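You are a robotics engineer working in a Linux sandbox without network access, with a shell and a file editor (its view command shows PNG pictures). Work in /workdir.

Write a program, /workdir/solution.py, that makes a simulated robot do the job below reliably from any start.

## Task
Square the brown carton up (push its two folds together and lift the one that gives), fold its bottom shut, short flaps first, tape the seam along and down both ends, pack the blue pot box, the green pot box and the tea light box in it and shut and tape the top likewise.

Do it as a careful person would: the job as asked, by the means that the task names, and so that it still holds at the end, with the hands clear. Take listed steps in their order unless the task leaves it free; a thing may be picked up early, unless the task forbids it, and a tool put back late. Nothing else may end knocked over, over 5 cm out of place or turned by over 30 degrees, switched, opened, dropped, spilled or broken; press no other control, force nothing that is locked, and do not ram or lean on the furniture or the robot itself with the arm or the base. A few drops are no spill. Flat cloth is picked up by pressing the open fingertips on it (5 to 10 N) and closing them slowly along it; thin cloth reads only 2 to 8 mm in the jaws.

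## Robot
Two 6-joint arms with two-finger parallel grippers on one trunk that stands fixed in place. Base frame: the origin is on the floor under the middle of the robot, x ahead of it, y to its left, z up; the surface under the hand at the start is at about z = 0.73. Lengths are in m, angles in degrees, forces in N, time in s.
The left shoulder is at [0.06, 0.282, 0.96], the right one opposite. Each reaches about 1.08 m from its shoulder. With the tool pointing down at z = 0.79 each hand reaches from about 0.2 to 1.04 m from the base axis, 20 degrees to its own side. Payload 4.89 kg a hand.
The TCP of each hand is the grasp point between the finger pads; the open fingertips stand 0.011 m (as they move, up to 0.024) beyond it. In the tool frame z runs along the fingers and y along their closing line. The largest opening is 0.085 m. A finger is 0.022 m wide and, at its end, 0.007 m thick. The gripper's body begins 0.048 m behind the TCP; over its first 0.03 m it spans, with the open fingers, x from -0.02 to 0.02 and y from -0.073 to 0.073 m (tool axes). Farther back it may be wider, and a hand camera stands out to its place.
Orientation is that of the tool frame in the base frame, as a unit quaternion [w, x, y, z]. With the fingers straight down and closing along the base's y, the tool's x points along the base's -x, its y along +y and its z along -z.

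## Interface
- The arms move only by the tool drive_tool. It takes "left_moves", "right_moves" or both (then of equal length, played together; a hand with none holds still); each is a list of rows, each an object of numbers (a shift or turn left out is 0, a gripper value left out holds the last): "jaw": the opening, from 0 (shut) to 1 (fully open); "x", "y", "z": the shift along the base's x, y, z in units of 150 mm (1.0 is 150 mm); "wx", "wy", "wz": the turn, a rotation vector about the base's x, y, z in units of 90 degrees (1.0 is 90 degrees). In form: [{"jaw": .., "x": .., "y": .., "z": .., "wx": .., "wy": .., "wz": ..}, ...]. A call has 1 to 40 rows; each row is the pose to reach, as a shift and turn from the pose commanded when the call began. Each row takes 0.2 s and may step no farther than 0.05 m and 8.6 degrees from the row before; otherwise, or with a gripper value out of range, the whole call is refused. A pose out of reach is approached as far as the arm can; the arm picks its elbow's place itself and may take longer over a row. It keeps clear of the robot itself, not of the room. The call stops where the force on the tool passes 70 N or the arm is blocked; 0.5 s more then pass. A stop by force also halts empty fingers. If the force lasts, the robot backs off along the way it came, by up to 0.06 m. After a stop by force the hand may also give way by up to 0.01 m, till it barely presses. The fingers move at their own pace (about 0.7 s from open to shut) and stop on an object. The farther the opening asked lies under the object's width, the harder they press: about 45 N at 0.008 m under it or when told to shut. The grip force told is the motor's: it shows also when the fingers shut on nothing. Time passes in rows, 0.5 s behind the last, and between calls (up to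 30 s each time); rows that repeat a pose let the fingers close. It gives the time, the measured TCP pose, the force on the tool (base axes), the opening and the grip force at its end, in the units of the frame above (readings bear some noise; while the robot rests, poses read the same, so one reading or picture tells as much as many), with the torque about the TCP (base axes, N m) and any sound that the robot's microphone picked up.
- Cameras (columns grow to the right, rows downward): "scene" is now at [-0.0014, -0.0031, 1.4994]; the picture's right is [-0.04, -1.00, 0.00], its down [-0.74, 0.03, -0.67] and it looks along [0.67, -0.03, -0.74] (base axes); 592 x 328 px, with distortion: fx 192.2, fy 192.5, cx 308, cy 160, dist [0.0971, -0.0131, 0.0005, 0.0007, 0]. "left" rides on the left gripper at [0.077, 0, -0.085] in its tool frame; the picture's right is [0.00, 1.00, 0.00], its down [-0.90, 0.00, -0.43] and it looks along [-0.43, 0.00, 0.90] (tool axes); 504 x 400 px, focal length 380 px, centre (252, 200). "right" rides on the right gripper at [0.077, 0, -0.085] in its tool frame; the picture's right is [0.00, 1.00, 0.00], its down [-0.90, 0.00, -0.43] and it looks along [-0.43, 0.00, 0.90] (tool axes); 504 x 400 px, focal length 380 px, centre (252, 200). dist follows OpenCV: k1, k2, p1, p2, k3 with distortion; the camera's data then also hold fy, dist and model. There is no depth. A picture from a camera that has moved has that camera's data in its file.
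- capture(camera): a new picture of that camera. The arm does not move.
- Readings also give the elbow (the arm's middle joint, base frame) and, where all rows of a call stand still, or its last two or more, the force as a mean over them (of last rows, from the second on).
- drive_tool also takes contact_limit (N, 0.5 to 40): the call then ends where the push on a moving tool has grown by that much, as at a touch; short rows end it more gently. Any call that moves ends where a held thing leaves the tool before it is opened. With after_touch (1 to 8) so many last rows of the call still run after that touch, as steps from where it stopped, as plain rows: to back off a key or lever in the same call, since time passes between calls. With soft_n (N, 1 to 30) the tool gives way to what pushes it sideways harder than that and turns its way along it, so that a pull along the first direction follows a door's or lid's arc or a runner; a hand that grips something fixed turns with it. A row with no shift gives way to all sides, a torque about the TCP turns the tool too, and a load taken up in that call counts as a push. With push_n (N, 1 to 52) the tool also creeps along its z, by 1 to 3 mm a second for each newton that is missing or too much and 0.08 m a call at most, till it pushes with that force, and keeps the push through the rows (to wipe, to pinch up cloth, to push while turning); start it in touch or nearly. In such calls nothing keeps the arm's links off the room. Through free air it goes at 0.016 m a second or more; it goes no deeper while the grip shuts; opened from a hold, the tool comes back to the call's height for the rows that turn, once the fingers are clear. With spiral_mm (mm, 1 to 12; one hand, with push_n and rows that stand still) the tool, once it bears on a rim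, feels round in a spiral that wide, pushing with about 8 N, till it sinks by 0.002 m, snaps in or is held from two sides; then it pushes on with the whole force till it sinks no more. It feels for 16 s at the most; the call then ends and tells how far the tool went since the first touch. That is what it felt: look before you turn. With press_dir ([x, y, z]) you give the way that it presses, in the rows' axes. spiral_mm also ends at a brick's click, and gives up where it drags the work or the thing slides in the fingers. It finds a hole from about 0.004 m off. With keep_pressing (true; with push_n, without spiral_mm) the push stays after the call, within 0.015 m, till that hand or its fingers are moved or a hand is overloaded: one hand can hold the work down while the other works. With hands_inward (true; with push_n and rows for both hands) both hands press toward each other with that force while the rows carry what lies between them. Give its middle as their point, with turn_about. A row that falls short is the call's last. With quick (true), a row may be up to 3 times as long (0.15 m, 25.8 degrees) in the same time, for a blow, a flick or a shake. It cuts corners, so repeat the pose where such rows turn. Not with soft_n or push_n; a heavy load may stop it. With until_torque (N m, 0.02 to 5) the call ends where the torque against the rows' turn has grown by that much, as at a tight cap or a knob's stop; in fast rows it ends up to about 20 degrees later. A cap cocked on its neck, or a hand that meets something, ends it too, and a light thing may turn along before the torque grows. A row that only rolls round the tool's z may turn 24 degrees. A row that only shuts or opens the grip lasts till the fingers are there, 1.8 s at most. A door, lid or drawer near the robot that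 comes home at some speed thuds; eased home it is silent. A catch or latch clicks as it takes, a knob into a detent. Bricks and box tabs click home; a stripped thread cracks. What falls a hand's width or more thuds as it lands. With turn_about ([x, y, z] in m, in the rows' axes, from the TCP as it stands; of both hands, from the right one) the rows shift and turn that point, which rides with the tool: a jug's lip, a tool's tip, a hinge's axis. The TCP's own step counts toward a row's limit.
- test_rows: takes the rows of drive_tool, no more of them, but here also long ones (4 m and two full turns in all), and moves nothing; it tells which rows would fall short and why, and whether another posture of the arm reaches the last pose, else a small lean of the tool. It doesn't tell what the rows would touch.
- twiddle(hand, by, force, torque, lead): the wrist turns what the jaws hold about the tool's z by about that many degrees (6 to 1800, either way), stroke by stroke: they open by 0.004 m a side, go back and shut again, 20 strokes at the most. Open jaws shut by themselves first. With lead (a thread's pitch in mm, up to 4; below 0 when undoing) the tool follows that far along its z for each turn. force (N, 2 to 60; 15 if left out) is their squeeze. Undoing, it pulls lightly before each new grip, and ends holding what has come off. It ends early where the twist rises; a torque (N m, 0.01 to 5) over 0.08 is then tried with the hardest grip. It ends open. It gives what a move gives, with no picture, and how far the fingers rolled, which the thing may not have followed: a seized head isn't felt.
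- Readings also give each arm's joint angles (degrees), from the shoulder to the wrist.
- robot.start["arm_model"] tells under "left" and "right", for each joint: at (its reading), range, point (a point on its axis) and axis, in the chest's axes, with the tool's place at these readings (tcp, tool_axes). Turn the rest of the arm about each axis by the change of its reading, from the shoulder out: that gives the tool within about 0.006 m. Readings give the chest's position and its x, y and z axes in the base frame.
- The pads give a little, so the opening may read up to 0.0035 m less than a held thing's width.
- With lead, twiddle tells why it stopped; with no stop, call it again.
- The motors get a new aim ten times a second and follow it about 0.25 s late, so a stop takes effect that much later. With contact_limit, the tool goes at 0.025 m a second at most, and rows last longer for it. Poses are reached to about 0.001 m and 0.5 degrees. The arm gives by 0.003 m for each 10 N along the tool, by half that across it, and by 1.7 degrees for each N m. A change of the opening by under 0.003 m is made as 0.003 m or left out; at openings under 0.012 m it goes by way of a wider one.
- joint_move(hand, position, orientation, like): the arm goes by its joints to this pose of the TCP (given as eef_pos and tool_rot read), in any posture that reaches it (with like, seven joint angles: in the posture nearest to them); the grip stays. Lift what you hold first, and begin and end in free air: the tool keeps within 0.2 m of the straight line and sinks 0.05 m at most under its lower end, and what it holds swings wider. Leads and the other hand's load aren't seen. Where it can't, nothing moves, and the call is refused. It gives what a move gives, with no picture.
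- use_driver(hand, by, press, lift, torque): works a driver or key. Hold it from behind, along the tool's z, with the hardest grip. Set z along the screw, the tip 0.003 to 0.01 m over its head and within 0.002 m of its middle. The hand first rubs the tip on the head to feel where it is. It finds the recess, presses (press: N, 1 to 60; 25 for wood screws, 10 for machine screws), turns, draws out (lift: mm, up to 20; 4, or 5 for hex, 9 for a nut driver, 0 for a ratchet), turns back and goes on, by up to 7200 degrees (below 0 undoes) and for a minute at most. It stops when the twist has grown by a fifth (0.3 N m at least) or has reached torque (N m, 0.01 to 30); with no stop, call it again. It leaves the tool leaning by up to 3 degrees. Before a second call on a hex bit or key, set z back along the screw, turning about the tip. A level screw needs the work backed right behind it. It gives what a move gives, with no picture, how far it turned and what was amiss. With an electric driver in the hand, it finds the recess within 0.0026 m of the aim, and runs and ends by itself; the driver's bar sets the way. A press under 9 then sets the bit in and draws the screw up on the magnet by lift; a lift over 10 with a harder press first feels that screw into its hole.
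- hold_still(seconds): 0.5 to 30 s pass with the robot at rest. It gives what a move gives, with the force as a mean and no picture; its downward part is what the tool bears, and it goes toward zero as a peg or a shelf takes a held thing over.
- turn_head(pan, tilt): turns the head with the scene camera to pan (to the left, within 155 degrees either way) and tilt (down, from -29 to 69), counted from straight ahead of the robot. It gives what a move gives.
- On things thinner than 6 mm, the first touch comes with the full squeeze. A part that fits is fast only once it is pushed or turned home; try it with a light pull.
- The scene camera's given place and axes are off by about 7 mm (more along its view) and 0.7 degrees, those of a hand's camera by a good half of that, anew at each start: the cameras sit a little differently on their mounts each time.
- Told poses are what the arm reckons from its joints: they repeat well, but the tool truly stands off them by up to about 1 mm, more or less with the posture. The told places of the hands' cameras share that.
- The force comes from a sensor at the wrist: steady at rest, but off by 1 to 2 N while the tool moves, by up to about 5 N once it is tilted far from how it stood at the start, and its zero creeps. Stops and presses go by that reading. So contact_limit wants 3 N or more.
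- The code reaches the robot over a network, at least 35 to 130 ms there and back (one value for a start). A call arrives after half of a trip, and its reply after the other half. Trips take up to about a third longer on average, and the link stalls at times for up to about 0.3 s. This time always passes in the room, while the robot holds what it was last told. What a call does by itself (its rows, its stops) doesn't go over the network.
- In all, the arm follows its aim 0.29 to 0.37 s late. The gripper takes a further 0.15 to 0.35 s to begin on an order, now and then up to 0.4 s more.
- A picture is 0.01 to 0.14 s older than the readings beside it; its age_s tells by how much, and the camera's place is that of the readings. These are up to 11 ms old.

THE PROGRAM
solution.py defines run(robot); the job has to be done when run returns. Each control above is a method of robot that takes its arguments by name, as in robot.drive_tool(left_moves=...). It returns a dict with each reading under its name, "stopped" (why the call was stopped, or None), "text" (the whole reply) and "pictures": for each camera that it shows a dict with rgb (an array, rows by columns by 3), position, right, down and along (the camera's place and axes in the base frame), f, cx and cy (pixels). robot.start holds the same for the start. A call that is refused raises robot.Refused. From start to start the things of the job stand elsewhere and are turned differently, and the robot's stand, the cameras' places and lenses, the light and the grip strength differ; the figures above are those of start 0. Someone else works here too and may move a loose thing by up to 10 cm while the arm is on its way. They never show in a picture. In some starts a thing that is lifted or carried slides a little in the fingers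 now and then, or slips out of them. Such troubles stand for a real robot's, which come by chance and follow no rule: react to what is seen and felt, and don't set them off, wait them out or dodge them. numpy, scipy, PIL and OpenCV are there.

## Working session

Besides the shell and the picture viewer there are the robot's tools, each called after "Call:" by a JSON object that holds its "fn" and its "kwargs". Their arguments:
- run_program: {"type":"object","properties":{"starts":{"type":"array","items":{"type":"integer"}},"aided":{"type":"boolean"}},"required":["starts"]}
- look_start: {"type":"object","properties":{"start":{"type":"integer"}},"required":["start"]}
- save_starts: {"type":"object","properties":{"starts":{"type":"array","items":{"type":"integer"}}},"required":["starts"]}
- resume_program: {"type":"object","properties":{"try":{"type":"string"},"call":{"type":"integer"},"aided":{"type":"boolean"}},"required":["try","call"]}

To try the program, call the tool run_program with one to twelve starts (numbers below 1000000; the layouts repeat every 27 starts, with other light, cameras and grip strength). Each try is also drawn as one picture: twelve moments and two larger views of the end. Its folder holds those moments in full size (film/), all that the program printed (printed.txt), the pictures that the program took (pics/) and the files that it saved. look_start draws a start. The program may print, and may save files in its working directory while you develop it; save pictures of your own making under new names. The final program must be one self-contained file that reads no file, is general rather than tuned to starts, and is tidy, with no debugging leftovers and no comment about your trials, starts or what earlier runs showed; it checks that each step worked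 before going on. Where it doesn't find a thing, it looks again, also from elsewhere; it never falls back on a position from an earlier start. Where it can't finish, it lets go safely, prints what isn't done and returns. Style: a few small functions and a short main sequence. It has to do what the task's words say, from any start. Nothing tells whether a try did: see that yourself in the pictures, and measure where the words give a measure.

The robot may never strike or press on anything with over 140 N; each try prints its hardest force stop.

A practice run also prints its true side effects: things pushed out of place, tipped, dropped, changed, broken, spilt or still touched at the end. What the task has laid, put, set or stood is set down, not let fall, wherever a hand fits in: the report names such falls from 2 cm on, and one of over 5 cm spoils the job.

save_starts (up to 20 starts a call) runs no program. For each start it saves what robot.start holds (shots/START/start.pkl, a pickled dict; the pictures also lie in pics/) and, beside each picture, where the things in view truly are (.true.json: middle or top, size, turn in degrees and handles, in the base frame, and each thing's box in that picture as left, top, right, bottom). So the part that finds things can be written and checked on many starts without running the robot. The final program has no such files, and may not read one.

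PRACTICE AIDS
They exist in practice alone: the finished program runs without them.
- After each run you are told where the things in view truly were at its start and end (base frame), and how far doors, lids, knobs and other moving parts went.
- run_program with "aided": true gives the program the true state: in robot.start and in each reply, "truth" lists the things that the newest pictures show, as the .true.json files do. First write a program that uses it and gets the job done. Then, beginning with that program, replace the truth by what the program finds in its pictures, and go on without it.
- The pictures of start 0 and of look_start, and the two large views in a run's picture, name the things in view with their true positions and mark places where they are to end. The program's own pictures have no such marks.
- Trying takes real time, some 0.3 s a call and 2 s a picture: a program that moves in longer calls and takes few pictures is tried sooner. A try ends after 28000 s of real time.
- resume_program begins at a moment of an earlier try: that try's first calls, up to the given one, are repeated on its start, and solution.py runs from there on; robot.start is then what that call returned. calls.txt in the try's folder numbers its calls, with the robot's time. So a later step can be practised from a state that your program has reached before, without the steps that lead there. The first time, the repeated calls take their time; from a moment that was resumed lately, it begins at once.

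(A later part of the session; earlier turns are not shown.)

Call:
{"fn": "run_program", "kwargs": {"starts": [27,28,29,34], "aided": true}}

```text
start 27: the program ran to its end; ended at 7 s after 10 calls; force stops 0; side effects: none; picture: runs/041_start27/film.png
truly, at the start (base frame, m): blue pot box middle [0.669, -0.038, 0.763], turned -82.0 degrees; brown carton inside top [0.841, 0.204, 0.815], turned -137.0 degrees; green pot box middle [0.496, -0.116, 0.763], turned 81.0 degrees; tea light box middle [0.515, -0.004, 0.76], turned -51.0 degrees; brown carton front bottom flap middle [0.812, 0.235, 0.744], turned to 0.0 degrees (shut 90.0, open 0.0); brown carton back bottom flap middle [0.71, 0.14, 0.753], turned to 0.0 degrees (shut 90.0, open 0.0); brown carton left bottom flap middle [0.837, 0.253, 0.75], turned to 0.0 degrees (shut 90.0, open 0.0); brown carton right wall middle [0.746, 0.056, 0.746], turned to 2.0 degrees (shut 90.0, open 0.0); brown carton right bottom flap middle [0.69, 0.116, 0.746], turned to -0.0 degrees (shut 90.0, open 0.0); brown carton right top flap middle [0.803, -0.004, 0.746], turned to -0.0 degrees (shut 90.0, open 0.0); brown carton back wall middle [0.768, 0.077, 0.753], turned to 178.0 degrees (shut 90.0, open 0.0); brown carton back top flap middle [0.827, 0.013, 0.753], turned to 0.0 degrees (shut 90.0, open 0.0)
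truly, at the end (base frame, m): brown carton middle [0.871, 0.172, 0.744], turned -137.0 degrees; blue pot box middle [0.669, -0.038, 0.763], turned -82.0 degrees; brown carton inside top [0.841, 0.204, 0.815], turned -137.0 degrees; green pot box middle [0.496, -0.116, 0.763], turned 81.0 degrees; tea light box middle [0.515, -0.004, 0.76], turned -51.0 degrees; brown carton back bottom flap middle [0.71, 0.14, 0.753], turned to 0.0 degrees (shut 90.0, open 0.0); brown carton back wall middle [0.768, 0.077, 0.753], turned to 178.0 degrees (shut 90.0, open 0.0); packing board middle [0.781, 0.109, 0.736], turned -135.0 degrees; brown carton front bottom flap middle [0.812, 0.235, 0.744], turned to 0.0 degrees (shut 90.0, open 0.0); brown carton right bottom flap middle [0.69, 0.116, 0.746], turned to -0.0 degrees (shut 90.0, open 0.0); brown carton left bottom flap middle [0.837, 0.253, 0.75], turned to 0.0 degrees (shut 90.0, open 0.0); brown carton right wall middle [0.746, 0.056, 0.746], turned to 2.0 degrees (shut 90.0, open 0.0); brown carton left wall middle [0.893, 0.192, 0.75], turned to 2.0 degrees (shut 90.0, open 0.0); brown carton back top flap middle [0.827, 0.013, 0.753], turned to 0.0 degrees (shut 90.0, open 0.0); brown carton front top flap middle [0.93, 0.108, 0.744], turned to 0.0 degrees (shut 90.0, open 0.0); brown carton right top flap middle [0.803, -0.004, 0.746], turned to -0.0 degrees (shut 90.0, open 0.0)
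truly, parts that move: brown carton front bottom flap turns from 90 (shut) to 0 (open) degrees: 0 at the start, 0 to 0 on the way, 0 at the end; brown carton back bottom flap turns from 90 (shut) to 0 (open) degrees: 0 at the start, 0 to 0 on the way, 0 at the end; brown carton left bottom flap turns from 90 (shut) to 0 (open) degrees: 0 at the start, 0 to 0 on the way, 0 at the end; brown carton right wall turns from 90 (shut) to 0 (open) degrees: 2 at the start, 2 to 2 on the way, 2 at the end; brown carton right bottom flap turns from 90 (shut) to 0 (open) degrees: -0 at the start, -0 to -0 on the way, -0 at the end; brown carton right top flap turns from 90 (shut) to 0 (open) degrees: -0 at the start, -0 to -0 on the way, -0 at the end; brown carton back wall turns from 90 (shut) to 0 (open) degrees: 178 at the start, 178 to 178 on the way, 178 at the end; brown carton back top flap turns from 90 (shut) to 0 (open) degrees: 0 at the start, 0 to 0 on the way, 0 at the end
  1 t3 survey>travel x12 L p[0.805 0.182 1.151] F[-0.9  1.1  0.7] w0.0852 g0  
  2 t5 survey>travel x5 R p[ 0.553 -0.067  1.162] F[ 0.8 -0.1 -0.2] w0.0852 g0  
  3 survey>survey left  bbf=0.0 btf=0.0 bw=178.0 fbf=0.0 ftf=0.0 lbf=0.0 ltf=0.0 lw=2.0 rbf=-0.0 rtf=-0.0 rw=2.0
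  4 survey>survey right  bbf=0.0 btf=0.0 bw=178.0 fbf=0.0 ftf=0.0 lbf=0.0 ltf=0.0 lw=2.0 rbf=-0.0 rtf=-0.0 rw=2.0
  5 survey>survey scene  bbf=0.0 btf=0.0 bw=178.0 fbf=0.0 ftf=0.0 lbf=0.0 ltf=0.0 lw=2.0 rbf=-0.0 rtf=-0.0 rw=2.0
  6 t7 make_room>locate>travel x6 L p[0.778 0.16  0.948] F[-0.6  0.6  0. ] w0.0852 g0  
  7 make_room>locate>find left  bbf=0.0 btf=0.0 bw=178.0 fbf=0.0 ftf=0.0 lbf=0.0 ltf=0.0 lw=2.0 rbf=-0.0 rtf=-0.0 rw=2.0
  find flat carton off [0.0 0.0 0.0 mm -0.0 deg]
Traceback (most recent call last):
  File "solution.py", line 1148, in run
    plain_run(logged)
    ~~~~~~~~~^^^^^^^^
  File "solution.py", line 1031, in run
    step()
    ~~~~^^
  File "solution.py", line 1124, in step
    return plain(job, *args)
  File "solution.py", line 839, in make_room
    place, self.opening = choose_opening(self.bench, self.flat, self.gives)
                          ~~~~~~~~~~~~~~^^^^^^^^^^^^^^^^^^^^^^^^^^^^^^^^^^^
  File "solution.py", line 603, in choose_opening
    return best([(pose(bench.board[:3, :3] @ [x, y, 0]) @ flat, Opening(gives, tilt))
           ~~~~^^^^^^^^^^^^^^^^^^^^^^^^^^^^^^^^^^^^^^^^^^^^^^^^^^^^^^^^^^^^^^^^^^^^^^
  File "solution.py", line 514, in best
    scores = [score(option) for option in options]
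              ~~~~~^^^^^^^^
  File "solution.py", line 601, in score
    return min(least_room(bench, stations), ENOUGH + bench.from_gun(opening_area(place)[1:])) - cost
                                                     ~~~~~~~~~~~~~~^^^^^^^^^^^^^^^^^^^^^^^^^
  File "solution.py", line 392, in from_gun
    return min(gap_between(*part, *area) for part in self.gun_parts() for area in areas)
ValueError: min() iterable argument is empty

  8  scene  bbf=0.0 btf=0.0 bw=178.0 fbf=0.0 ftf=0.0 lbf=0.0 ltf=0.0 lw=2.0 rbf=-0.0 rtf=-0.0 rw=2.0
  9  left  bbf=0.0 btf=0.0 bw=178.0 fbf=0.0 ftf=0.0 lbf=0.0 lw=2.0 rbf=-0.0 rtf=-0.0 rw=2.0
 10  right  bbf=0.0 btf=0.0 bw=178.0 fbf=0.0 ftf=0.0 lbf=0.0 lw=2.0 rbf=-0.0 rtf=-0.0 rw=2.0

start 28: the program ran to its end; ended at 321 s after 163 calls; force stops 0; side effects: carton back bottom is still touched; tape gun is still touched; picture: runs/041_start28/film.png
truly, at the start (base frame, m): brown carton middle [0.39, 0.486, 0.744], turned -86.0 degrees; blue pot box middle [0.371, 0.186, 0.763], turned 11.0 degrees; brown carton inside top [0.346, 0.483, 0.815], turned -86.0 degrees; green pot box middle [0.427, 0.103, 0.763], turned -118.0 degrees; tea light box middle [0.267, 0.111, 0.76], turned 95.0 degrees; brown carton left wall middle [0.388, 0.516, 0.75], turned to 2.0 degrees (shut 90.0, open 0.0); brown carton left bottom flap middle [0.306, 0.51, 0.75], turned to 0.0 degrees (shut 90.0, open 0.0); brown carton left top flap middle [0.471, 0.521, 0.75], turned to 0.0 degrees (shut 90.0, open 0.0); brown carton front bottom flap middle [0.304, 0.48, 0.744], turned to 0.0 degrees (shut 90.0, open 0.0); packing board middle [0.422, 0.474, 0.736], turned -90.0 degrees; brown carton front top flap middle [0.477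, 0.492, 0.744], turned to 0.0 degrees (shut 90.0, open 0.0); brown carton back wall middle [0.4, 0.346, 0.753], turned to 178.0 degrees (shut 90.0, open 0.0); brown carton back bottom flap middle [0.314, 0.34, 0.753], turned to 0.0 degrees (shut 90.0, open 0.0); brown carton back top flap middle [0.486, 0.352, 0.753], turned to 0.0 degrees (shut 90.0, open 0.0); red tape gun middle [0.42, 0.777, 0.771], turned -5.0 degrees; carton leaflet middle [0.766, 0.366, 0.863], turned -86.0 degrees
truly, at the end (base frame, m): brown carton middle [0.417, 0.183, 0.863], turned -121.0 degrees; blue pot box middle [0.628, 0.304, 0.751], turned 90.0 degrees; brown carton inside top [0.479, 0.146, 0.908], turned -121.0 degrees; green pot box middle [0.628, 0.385, 0.751], turned 90.0 degrees; tea light box middle [0.332, 0.684, 0.76], turned 180.0 degrees; brown carton left bottom flap middle [0.513, 0.203, 0.902], turned to 103.6 degrees (shut 90.0, open 0.0); brown carton back bottom flap middle [0.509, 0.126, 0.913], turned to 91.5 degrees (shut 90.0, open 0.0); brown carton front bottom flap middle [0.448, 0.165, 0.913], turned to 91.1 degrees (shut 90.0, open 0.0); brown carton left wall middle [0.531, 0.233, 0.863], turned to 89.1 degrees (shut 90.0, open 0.0); red tape gun middle [0.407, 0.036, 1.039], turned 73.0 degrees; brown carton right bottom flap middle [0.444, 0.086, 0.898], turned to 110.1 degrees (shut 90.0, open 0.0); brown carton right wall middle [0.427, 0.058, 0.863], turned to 89.1 degrees (shut 90.0, open 0.0); brown carton front top flap middle [0.418, 0.183, 0.777], turned to 0.7 degrees (shut 90.0, open 0.0); brown carton right top flap middle [0.427, 0.058, 0.781], turned to -0.0 degrees (shut 90.0, open 0.0); carton leaflet middle [0.766, 0.366, 0.863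], turned -86.0 degrees; packing board middle [0.422, 0.474, 0.736], turned -90.0 degrees
truly, parts that move: brown carton left wall turns from 90 (shut) to 0 (open) degrees: 2 at the start, 2 to 135 on the way, 89.1 at the end; brown carton left bottom flap turns from 90 (shut) to 0 (open) degrees: 0 at the start, 0 to 172 on the way, 103.6 at the end; brown carton left top flap turns from 90 (shut) to 0 (open) degrees: 0 at the start, 0 to 0 on the way, 0 at the end; brown carton front bottom flap turns from 90 (shut) to 0 (open) degrees: 0 at the start, 0 to 91.1 on the way, 91.1 at the end; brown carton front top flap turns from 90 (shut) to 0 (open) degrees: 0 at the start, 0 to 2.5 on the way, 0.7 at the end; brown carton back wall turns from 90 (shut) to 0 (open) degrees: 178 at the start, 45 to 178 on the way, 90.9 at the end; brown carton back bottom flap turns from 90 (shut) to 0 (open) degrees: 0 at the start, 0 to 91.5 on the way, 91.5 at the end; brown carton back top flap turns from 90 (shut) to 0 (open) degrees: 0 at the start, -0.1 to 1.1 on the way, 1 at the end
1.4 btf=1.0 bw=90.9 fbf=86.1 ltf=0.0 lw=89.1 rtf=-0.0 rw=89.1
  held {'name': 'red tape gun', 'centre': [0.351, -0.061, 0.998], 'size': [0.307, 0.125, 0.058], 'yaw': 74.0, 'tilt': 85, 'foot_top_z': [0.831, 1.165], 'handles': [[0.35, -0.078, 1.091]]} expected centre [ 0.355 -0.066  1.001] handle [ 0.347 -0.078  1.095]
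144 t297 run_tape>feel x4 L p[ 0.356 -0.06   1.053] F[-0.4  2.8 -3.7] w0.0220 g44  
145 t298 run_tape>feel x4 L p[ 0.365 -0.045  1.053] F[-0.3  2.4 -3.7] w0.0220 g43  
146 t300 run_tape>feel x3 L p[ 0.366 -0.043  1.053] F[-0.6  1.7 -4.8] w0.0220 g44  
147 t301 run_tape>feel x3 L p[ 0.368 -0.04   1.053] F[-1.4 -0.4 -3.9] w0.0220 g44  
148 t302 run_tape>feel x3 L p[ 0.368 -0.038  1.054] F[-2.5 -0.8 -3.8] w0.0220 g44  
149 t304 run_tape>feel x3 L p[ 0.37  -0.036  1.053] F[-3.3 -2.2 -3.8] w0.0220 g44  
150 t305 run_tape>feel x3 L p[ 0.371 -0.034  1.053] F[-4.6 -4.2 -3.4] w0.0220 g44  
151 t308 run_tape>roll x10 L p[ 0.371 -0.034  1.118] F[ 0.1  2.5 -4.5] w0.0220 g44  
152 t309 run_tape>feel x3 L p[ 0.375 -0.028  1.119] F[-0.4  2.1 -1.7] w0.0220 g43  
153 t310 run_tape>feel x3 L p[ 0.375 -0.028  1.117] F[-0.3  2.2 -1.1] w0.0220 g44  
154 t312 run_tape>feel x3 L p[ 0.375 -0.028  1.115] F[-0.5  2.  -1.1] w0.0220 g44  
155 t313 run_tape>feel x3 L p[ 0.374 -0.027  1.113] F[0.  1.4 0.2] w0.0220 g44  
156 t314 run_tape>feel x3 L p[ 0.375 -0.027  1.111] F[-0.5  2.1  2.1] w0.0220 g44  
157 t316 run_tape>feel x3 L p[ 0.374 -0.026  1.11 ] F[-0.1  2.   4.2] w0.0220 g44  
158 t317 run_tape>feel x3 L p[ 0.375 -0.027  1.109] F[-0.7  1.6  5.7] w0.0220 g44  
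159 t319 run_tape>roll_on_top>roll x5 L p[0.39 0.   1.11] F[-0.1  1.9  3.3] w0.0220 g44  
160 t321 run_tape>roll_on_top>roll x5 L p[0.406 0.026 1.109] F[-0.5  1.4  4.1] w0.0220 g44  
Traceback (most recent call last):
  File "solution.py", line 1148, in run
    plain_run(logged)
    ~~~~~~~~~^^^^^^^^
  File "solution.py", line 1031, in run
    step()
    ~~~~^^
  File "solution.py", line 992, in shut_and_tape
    self.run_tape()
    ~~~~~~~~~~~~~^^
  File "solution.py", line 1124, in step
    return plain(job, *args)
  File "solution.py", line 969, in run_tape
    raise Trouble('no tape comes off the roll')
<run_path>.Trouble: no tape comes off the roll

161  scene  bbf=91.5 btf=1.0 bw=90.9 fbf=91.1 ftf=0.7 ltf=0.0 rbf=110.1 rtf=-0.0 rw=89.1
162  left  bbf=91.5 btf=1.0 bw=90.9 fbf=91.1 ftf=0.7 ltf=0.0 rbf=110.1 rtf=-0.0 rw=89.1
163  right  bbf=91.5 fbf=91.1 ftf=0.7 lbf=103.6 lw=89.1 rbf=110.1 rtf=-0.0 rw=89.1

start 29: the program ran to its end; ended at 162 s after 83 calls; force stops 0; side effects: carton back bottom is still touched; carton front bottom is still touched; tape gun is still touched; picture: runs/041_start29/film.png
truly, at the start (base frame, m): blue pot box middle [0.318, -0.167, 0.763], turned -73.0 degrees; brown carton inside top [0.689, 0.099, 0.815], turned -135.0 degrees; green pot box middle [0.525, -0.389, 0.761], turned 82.0 degrees; tea light box middle [0.465, -0.235, 0.76], turned 55.0 degrees; brown carton back bottom flap middle [0.56, 0.03, 0.753], turned to 0.0 degrees (shut 90.0, open 0.0); brown carton front bottom flap middle [0.659, 0.129, 0.744], turned to 0.0 degrees (shut 90.0, open 0.0); brown carton right bottom flap middle [0.542, 0.006, 0.746], turned to -0.0 degrees (shut 90.0, open 0.0); brown carton left bottom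 flap middle [0.683, 0.147, 0.75], turned to 0.0 degrees (shut 90.0, open 0.0); brown carton back wall middle [0.621, -0.031, 0.753], turned to 178.0 degrees (shut 90.0, open 0.0); brown carton right wall middle [0.6, -0.052, 0.746], turned to 2.0 degrees (shut 90.0, open 0.0); packing board middle [0.678, 0.011, 0.736], turned -135.0 degrees; brown carton left wall middle [0.741, 0.089, 0.75], turned to 2.0 degrees (shut 90.0, open 0.0); brown carton back top flap middle [0.682, -0.092, 0.753], turned to 0.0 degrees (shut 90.0, open 0.0); brown carton right top flap middle [0.658, -0.111, 0.746], turned to -0.0 degrees (shut 90.0, open 0.0); brown carton front top flap middle [0.781, 0.007, 0.744], turned to 0.0 degrees (shut 90.0, open 0.0); brown carton left top flap middle [0.8, 0.031, 0.75], turned to 0.0 degrees (shut 90.0, open 0.0)
truly, at the end (base frame, m): brown carton middle [0.529, 0.059, 0.863], turned -134.0 degrees; blue pot box middle [0.318, -0.167, 0.763], turned -73.0 degrees; brown carton inside top [0.581, 0.009, 0.908], turned -134.0 degrees; green pot box middle [0.525, -0.389, 0.761], turned 82.0 degrees; tea light box middle [0.465, -0.235, 0.76], turned 55.0 degrees; brown carton left bottom flap middle [0.625, 0.055, 0.905], turned to 98.6 degrees (shut 90.0, open 0.0); brown carton back bottom flap middle [0.604, -0.019, 0.913], turned to 91.1 degrees (shut 90.0, open 0.0); brown carton front bottom flap middle [0.555, 0.034, 0.917], turned to 86.1 degrees (shut 90.0, open 0.0); brown carton left wall middle [0.651, 0.08, 0.863], turned to 88.4 degrees (shut 90.0, open 0.0); red tape gun middle [0.419, -0.157, 1.014], turned 73.0 degrees; brown carton back wall middle [0.629, -0.044, 0.863], turned to 91.6 degrees (shut 90.0, open 0.0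); brown carton right bottom flap middle [0.532, -0.042, 0.9], turned to 106.6 degrees (shut 90.0, open 0.0); brown carton right wall middle [0.508, -0.066, 0.863], turned to 88.4 degrees (shut 90.0, open 0.0); brown carton front top flap middle [0.529, 0.059, 0.777], turned to 0.2 degrees (shut 90.0, open 0.0); packing board middle [0.678, 0.011, 0.736], turned -135.0 degrees; carton leaflet middle [0.857, -0.318, 0.863], turned -131.0 degrees
truly, parts that move: brown carton back bottom flap turns from 90 (shut) to 0 (open) degrees: 0 at the start, 0 to 91.1 on the way, 91.1 at the end; brown carton front bottom flap turns from 90 (shut) to 0 (open) degrees: 0 at the start, 0 to 90.7 on the way, 86.1 at the end; brown carton right bottom flap turns from 90 (shut) to 0 (open) degrees: -0 at the start, -0 to 172 on the way, 106.6 at the end; brown carton left bottom flap turns from 90 (shut) to 0 (open) degrees: 0 at the start, 0 to 172 on the way, 98.6 at the end; brown carton back wall turns from 90 (shut) to 0 (open) degrees: 178 at the start, 45 to 178 on the way, 91.6 at the end; brown carton right wall turns from 90 (shut) to 0 (open) degrees: 2 at the start, 2 to 135 on the way, 88.4 at the end; brown carton left wall turns from 90 (shut) to 0 (open) degrees: 2 at the start, 2 to 135 on the way, 88.4 at the end; brown carton back top flap turns from 90 (shut) to 0 (open) degrees: 0 at the start, -0.2 to 0.8 on the way, 0.6 at the end
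 ltf=0.0 lw=88.3 rbf=106.6 rw=88.3
  find shut carton off [0.2 5.5 0.0 mm 0.8 deg]
 69 t134 take_gun>locate>travel x17 L p[0.85  0.264 0.947] F[-0.8  0.3  0.6] w0.0848 g0  
 70 take_gun>locate>find left  bbf=91.1 btf=0.6 bw=91.7 fbf=86.2 lbf=98.6 ltf=0.0 lw=88.3 rtf=-0.0 rw=88.3
  find tape gun off [0.0 0.0 0.0 mm -0.0 deg]
 71 t139 take_gun>approach>travel x20 L p[0.827 0.297 0.855] F[-0.2 -0.4  1. ] w0.0508 g0  
 72 t142 take_gun>approach>travel x9 L p[0.799 0.309 0.843] F[-0.6 -0.9  1.5] w0.0508 g0  
 73 take_gun>approach>find left  bbf=91.1 btf=0.6 bw=91.6 fbf=86.2 lbf=98.6 ltf=0.0 lw=88.4 rtf=-0.0 rw=88.4
  find tape gun off [0.0 0.0 0.0 mm -0.0 deg]
 74 t146 take_gun x6 L p[0.835 0.265 0.774] F[-1.  -0.2  2. ] w0.0508 g0  
 75 t149 take_gun>wait x6 L p[0.836 0.265 0.774] F[-0.2  0.1  1.8] w0.0221 g37  
 76 t151 take_gun x7 L p[0.836 0.266 0.863] F[-0.4 -0.2 -3. ] w0.0221 g38  
 77 t158 run_tape>travel x28 L p[ 0.442 -0.094  1.204] F[-1.3  0.3 -1.9] w0.0221 g38  
 78 t160 run_tape>travel x7 L p[ 0.423 -0.157  1.081] F[-1.3  0.2 -2. ] w0.0221 g38 left hand out of reach, approached as far as the arm can: row 6 (row 6: the arm would meet the other arm; short by 0.008 m and 3.0 degrees) 
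 79 t160 run_tape>travel x2 L p[ 0.423 -0.157  1.081] F[-1.3  0.2 -2. ] w0.0221 g38 left hand out of reach, approached as far as the arm can: row 1 (row 1: the arm would meet the other arm; short by 0.013 m and 4.0 degrees) 
 80 t161 run_tape>travel x2 L p[ 0.423 -0.157  1.081] F[-1.1  0.3 -2.1] w0.0221 g38 left hand out of reach, approached as far as the arm can: row 1 (row 1: the arm would meet the other arm; short by 0.013 m and 4.0 degrees) 
Traceback (most recent call last):
  File "solution.py", line 1148, in run
    plain_run(logged)
    ~~~~~~~~~^^^^^^^^
  File "solution.py", line 1031, in run
    step()
    ~~~~^^
  File "solution.py", line 992, in shut_and_tape
    self.run_tape()
    ~~~~~~~~~~~~~^^
  File "solution.py", line 1124, in step
    return plain(job, *args)
  File "solution.py", line 958, in run_tape
    self.travel(rolling(carton, -0.15, -0.03, 70))
    ~~~~~~~~~~~^^^^^^^^^^^^^^^^^^^^^^^^^^^^^^^^^^^
  File "solution.py", line 732, in travel
    raise Trouble(stop)
<run_path>.Trouble: a pose is out of reach

 81  scene  bbf=91.1 btf=0.6 bw=91.6 ftf=0.2 ltf=0.0 lw=88.4 rtf=-0.0 rw=88.4
 82  left  bbf=91.1 btf=0.6 bw=91.6 ftf=0.2 ltf=0.0 lw=88.4 rbf=106.6 rtf=-0.0 rw=88.4
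 83  right  bbf=91.1 bw=91.6 fbf=86.1 ftf=0.2 lbf=98.6 lw=88.4 rbf=106.6 rw=88.4

start 34: the program ran to its end; ended at 203 s after 105 calls; force stops 0; side effects: carton back bottom is still touched; tape gun is still touched; picture: runs/041_start34/film.png
truly, at the start (base frame, m): blue pot box middle [0.423, -0.204, 0.763], turned -179.0 degrees; brown carton inside top [0.671, 0.179, 0.815], turned -154.0 degrees; green pot box middle [0.416, -0.078, 0.763], turned -149.0 degrees; tea light box middle [0.334, -0.032, 0.76], turned 22.0 degrees; carton leaflet middle [0.826, -0.121, 0.863], turned -137.0 degrees; brown carton back top flap middle [0.603, 0.0, 0.753], turned to 0.0 degrees (shut 90.0, open 0.0); brown carton back bottom flap middle [0.527, 0.155, 0.753], turned to 0.0 degrees (shut 90.0, open 0.0); brown carton front bottom flap middle [0.653, 0.217, 0.744], turned to 0.0 degrees (shut 90.0, open 0.0); brown carton left bottom flap middle [0.681, 0.227, 0.75], turned to 0.0 degrees (shut 90.0, open 0.0); brown carton back wall middle [0.565, 0.078, 0.753], turned to 178.0 degrees (shut 90.0, open 0.0); brown carton front top flap middle [0.729, 0.062, 0.744], turned to 0.0 degrees (shut 90.0, open 0.0); packing board middle [0.642, 0.118, 0.736], turned -134.0 degrees; brown carton left top flap middle [0.754, 0.079, 0.75], turned to 0.0 degrees (shut 90.0, open 0.0); brown carton left wall middle [0.718, 0.153, 0.75], turned to 2.0 degrees (shut 90.0, open 0.0)
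truly, at the end (base frame, m): brown carton middle [0.517, 0.145, 0.863], turned -133.0 degrees; blue pot box middle [0.423, -0.204, 0.763], turned -179.0 degrees; brown carton inside top [0.569, 0.096, 0.908], turned -133.0 degrees; green pot box middle [0.416, -0.078, 0.763], turned -149.0 degrees; tea light box middle [0.335, -0.032, 0.76], turned 22.0 degrees; brown carton left bottom flap middle [0.612, 0.143, 0.902], turned to 103.1 degrees (shut 90.0, open 0.0); brown carton back bottom flap middle [0.59, 0.066, 0.915], turned to 88.5 degrees (shut 90.0, open 0.0); brown carton front bottom flap middle [0.543, 0.121, 0.914], turned to 90.7 degrees (shut 90.0, open 0.0); brown carton left wall middle [0.637, 0.167, 0.863], turned to 87.2 degrees (shut 90.0, open 0.0); red tape gun middle [0.467, 0.003, 1.039], turned 67.0 degrees; brown carton right bottom flap middle [0.522, 0.044, 0.905], turned to 99.2 degrees (shut 90.0, open 0.0); brown carton right wall middle [0.496, 0.02, 0.863], turned to 87.2 degrees (shut 90.0, open 0.0); brown carton front top flap middle [0.517, 0.145, 0.777], turned to 0.4 degrees (shut 90.0, open 0.0); packing board middle [0.642, 0.118, 0.736], turned -134.0 degrees; brown carton right top flap middle [0.496, 0.02, 0.781], turned to -0.0 degrees (shut 90.0, open 0.0); carton leaflet middle [0.826, -0.121, 0.863], turned -137.0 degrees
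truly, parts that move: brown carton back top flap turns from 90 (shut) to 0 (open) degrees: 0 at the start, 0 to 2.1 on the way, 2 at the end; brown carton back bottom flap turns from 90 (shut) to 0 (open) degrees: 0 at the start, 0 to 90.7 on the way, 88.5 at the end; brown carton front bottom flap turns from 90 (shut) to 0 (open) degrees: 0 at the start, 0 to 91.2 on the way, 90.7 at the end; brown carton left bottom flap turns from 90 (shut) to 0 (open) degrees: 0 at the start, 0 to 172 on the way, 103.1 at the end; brown carton back wall turns from 90 (shut) to 0 (open) degrees: 178 at the start, 45 to 178 on the way, 92.8 at the end; brown carton front top flap turns from 90 (shut) to 0 (open) degrees: 0 at the start, -0.3 to 0.5 on the way, 0.4 at the end; brown carton left top flap turns from 90 (shut) to 0 (open) degrees: 0 at the start, 0 to 0 on the way, 0 at the end; brown carton left wall turns from 90 (shut) to 0 (open) degrees: 2 at the start, 2 to 135 on the way, 87.2 at the end
_z': [0.834, 1.17], 'handles': [[0.389, -0.099, 1.094]]} expected centre [ 0.395 -0.085  1.001] handle [ 0.385 -0.095  1.095]
 84 t176 run_tape>feel x4 L p[ 0.398 -0.08   1.053] F[-0.5 -0.6 -4.3] w0.0221 g31  
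 85 t177 run_tape>feel x4 L p[ 0.41  -0.067  1.053] F[-0.7 -0.5 -4.4] w0.0221 g31  
 86 t179 run_tape>feel x3 L p[ 0.412 -0.064  1.054] F[-1.3 -1.3 -4.4] w0.0221 g32  
 87 t180 run_tape>feel x3 L p[ 0.414 -0.063  1.053] F[-2.4 -2.2 -4.1] w0.0221 g32  
 88 t181 run_tape>feel x3 L p[ 0.415 -0.06   1.054] F[-2.9 -2.7 -4.1] w0.0221 g32  
 89 t183 run_tape>feel x3 L p[ 0.417 -0.059  1.053] F[-3.3 -3.  -4.3] w0.0221 g32  
 90 t184 run_tape>feel x3 L p[ 0.419 -0.057  1.053] F[-4.6 -4.3 -4. ] w0.0221 g32  
 91 t186 run_tape>feel x3 L p[ 0.421 -0.055  1.054] F[-4.9 -4.9 -4.2] w0.0224 g32  
 92 t188 run_tape>roll x10 L p[ 0.422 -0.053  1.118] F[-0.2  0.  -5. ] w0.0221 g32  
 93 t190 run_tape>feel x3 L p[ 0.428 -0.048  1.118] F[-0.5 -0.3 -4.7] w0.0221 g32  
 94 t191 run_tape>feel x3 L p[ 0.428 -0.049  1.116] F[-0.5  0.  -4.4] w0.0221 g32  
 95 t192 run_tape>feel x3 L p[ 0.428 -0.048  1.114] F[-0.1 -0.3 -4.5] w0.0221 g32  
 96 t194 run_tape>feel x3 L p[ 0.428 -0.048  1.112] F[-0.3  0.  -4. ] w0.0221 g32  
 97 t195 run_tape>feel x3 L p[ 0.427 -0.048  1.111] F[-0.5 -0.9 -2.1] w0.0221 g32  
 98 t197 run_tape>feel x3 L p[ 0.427 -0.048  1.109] F[-1.2 -1.7  0.7] w0.0221 g32  
 99 t198 run_tape>feel x3 L p[ 0.427 -0.048  1.107] F[-0.2 -0.4  0.9] w0.0221 g32  
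100 t199 run_tape>feel x3 L p[ 0.427 -0.048  1.106] F[-0.7 -0.5  2.8] w0.0221 g31  
101 t201 run_tape>roll_on_top>roll x5 L p[ 0.446 -0.029  1.107] F[-1.1 -0.9  0.4] w0.0221 g32  
102 t203 run_tape>roll_on_top>roll x5 L p[ 0.466 -0.007  1.106] F[-1.1 -0.8  3.1] w0.0221 g32  
Traceback (most recent call last):
  File "solution.py", line 1148, in run
    plain_run(logged)
    ~~~~~~~~~^^^^^^^^
  File "solution.py", line 1031, in run
    step()
    ~~~~^^
  File "solution.py", line 992, in shut_and_tape
    self.run_tape()
    ~~~~~~~~~~~~~^^
  File "solution.py", line 1124, in step
    return plain(job, *args)
  File "solution.py", line 969, in run_tape
    raise Trouble('no tape comes off the roll')
<run_path>.Trouble: no tape comes off the roll

103  scene  bbf=88.5 btf=2.0 bw=92.8 fbf=90.7 ftf=0.4 ltf=0.0 lw=87.2 rbf=99.2 rtf=-0.0 rw=87.2
104  left  bbf=88.5 btf=2.0 bw=92.8 fbf=90.7 ftf=0.4 ltf=0.0 lw=87.2 rbf=99.2 rtf=-0.0 rw=87.2
105  right  bbf=88.5 fbf=90.7 ftf=0.4 lbf=103.1 lw=87.2 rbf=99.2 rtf=-0.0 rw=87.2
```

```bash
ls /workdir/runs | tail -5
```

```text
040_start34
041_start27
041_start28
041_start29
041_start34
```

```bash
cd /workdir && ls && ls src tmp runs | head -150 && wc -l src/*
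```

```text
__pycache__
build.sh
core.py
dev.py
exp.py
geo.py
geo2.py
kin.py
lay.py
lib0.py
pics
plan.py
runs
shots
solution.py
src
start0
tmp
runs:
003_start4
004_start4
005_start4
006_start4
007_start4
008_start4
009_start4
010_start4
011_start4
012_start4
013_start4
014_start4
015_start4
016_start4
017_start4
018_start4
019_start4
020_start4
021_start4
022_start4
023_start4
024_start4
025_start4
026_start4
027_start4
028_start4
029_start4
030_start4
031_start4
032_start4
033_start4
034_start4
035_start4
036_start4
037_start4
038_start4
039_start4
040_start27
040_start28
040_start29
040_start34
041_start27
041_start28
041_start29
041_start34

src:
a_core.py
b_poses.py
c_plan.py
d_truth.py
e_steps.py
z_dev.py

tmp:
body.pkl
dry.py
dryall.sh
load.py
log.sh
m.png
m2.png
mont.py
o1.txt
o2.txt
plot.py
pm.py
rect.py
resume.py
s1.py
s25.py
scan.py
scan2.py
scan3.py
scan4.py
t1.py
t2.py
t3.py
t4.py
t5.py
t6.py
t7.py
t8.py
t9.py
  228 src/a_core.py
  132 src/b_poses.py
  283 src/c_plan.py
   65 src/d_truth.py
  324 src/e_steps.py
  123 src/z_dev.py
 1155 total
```

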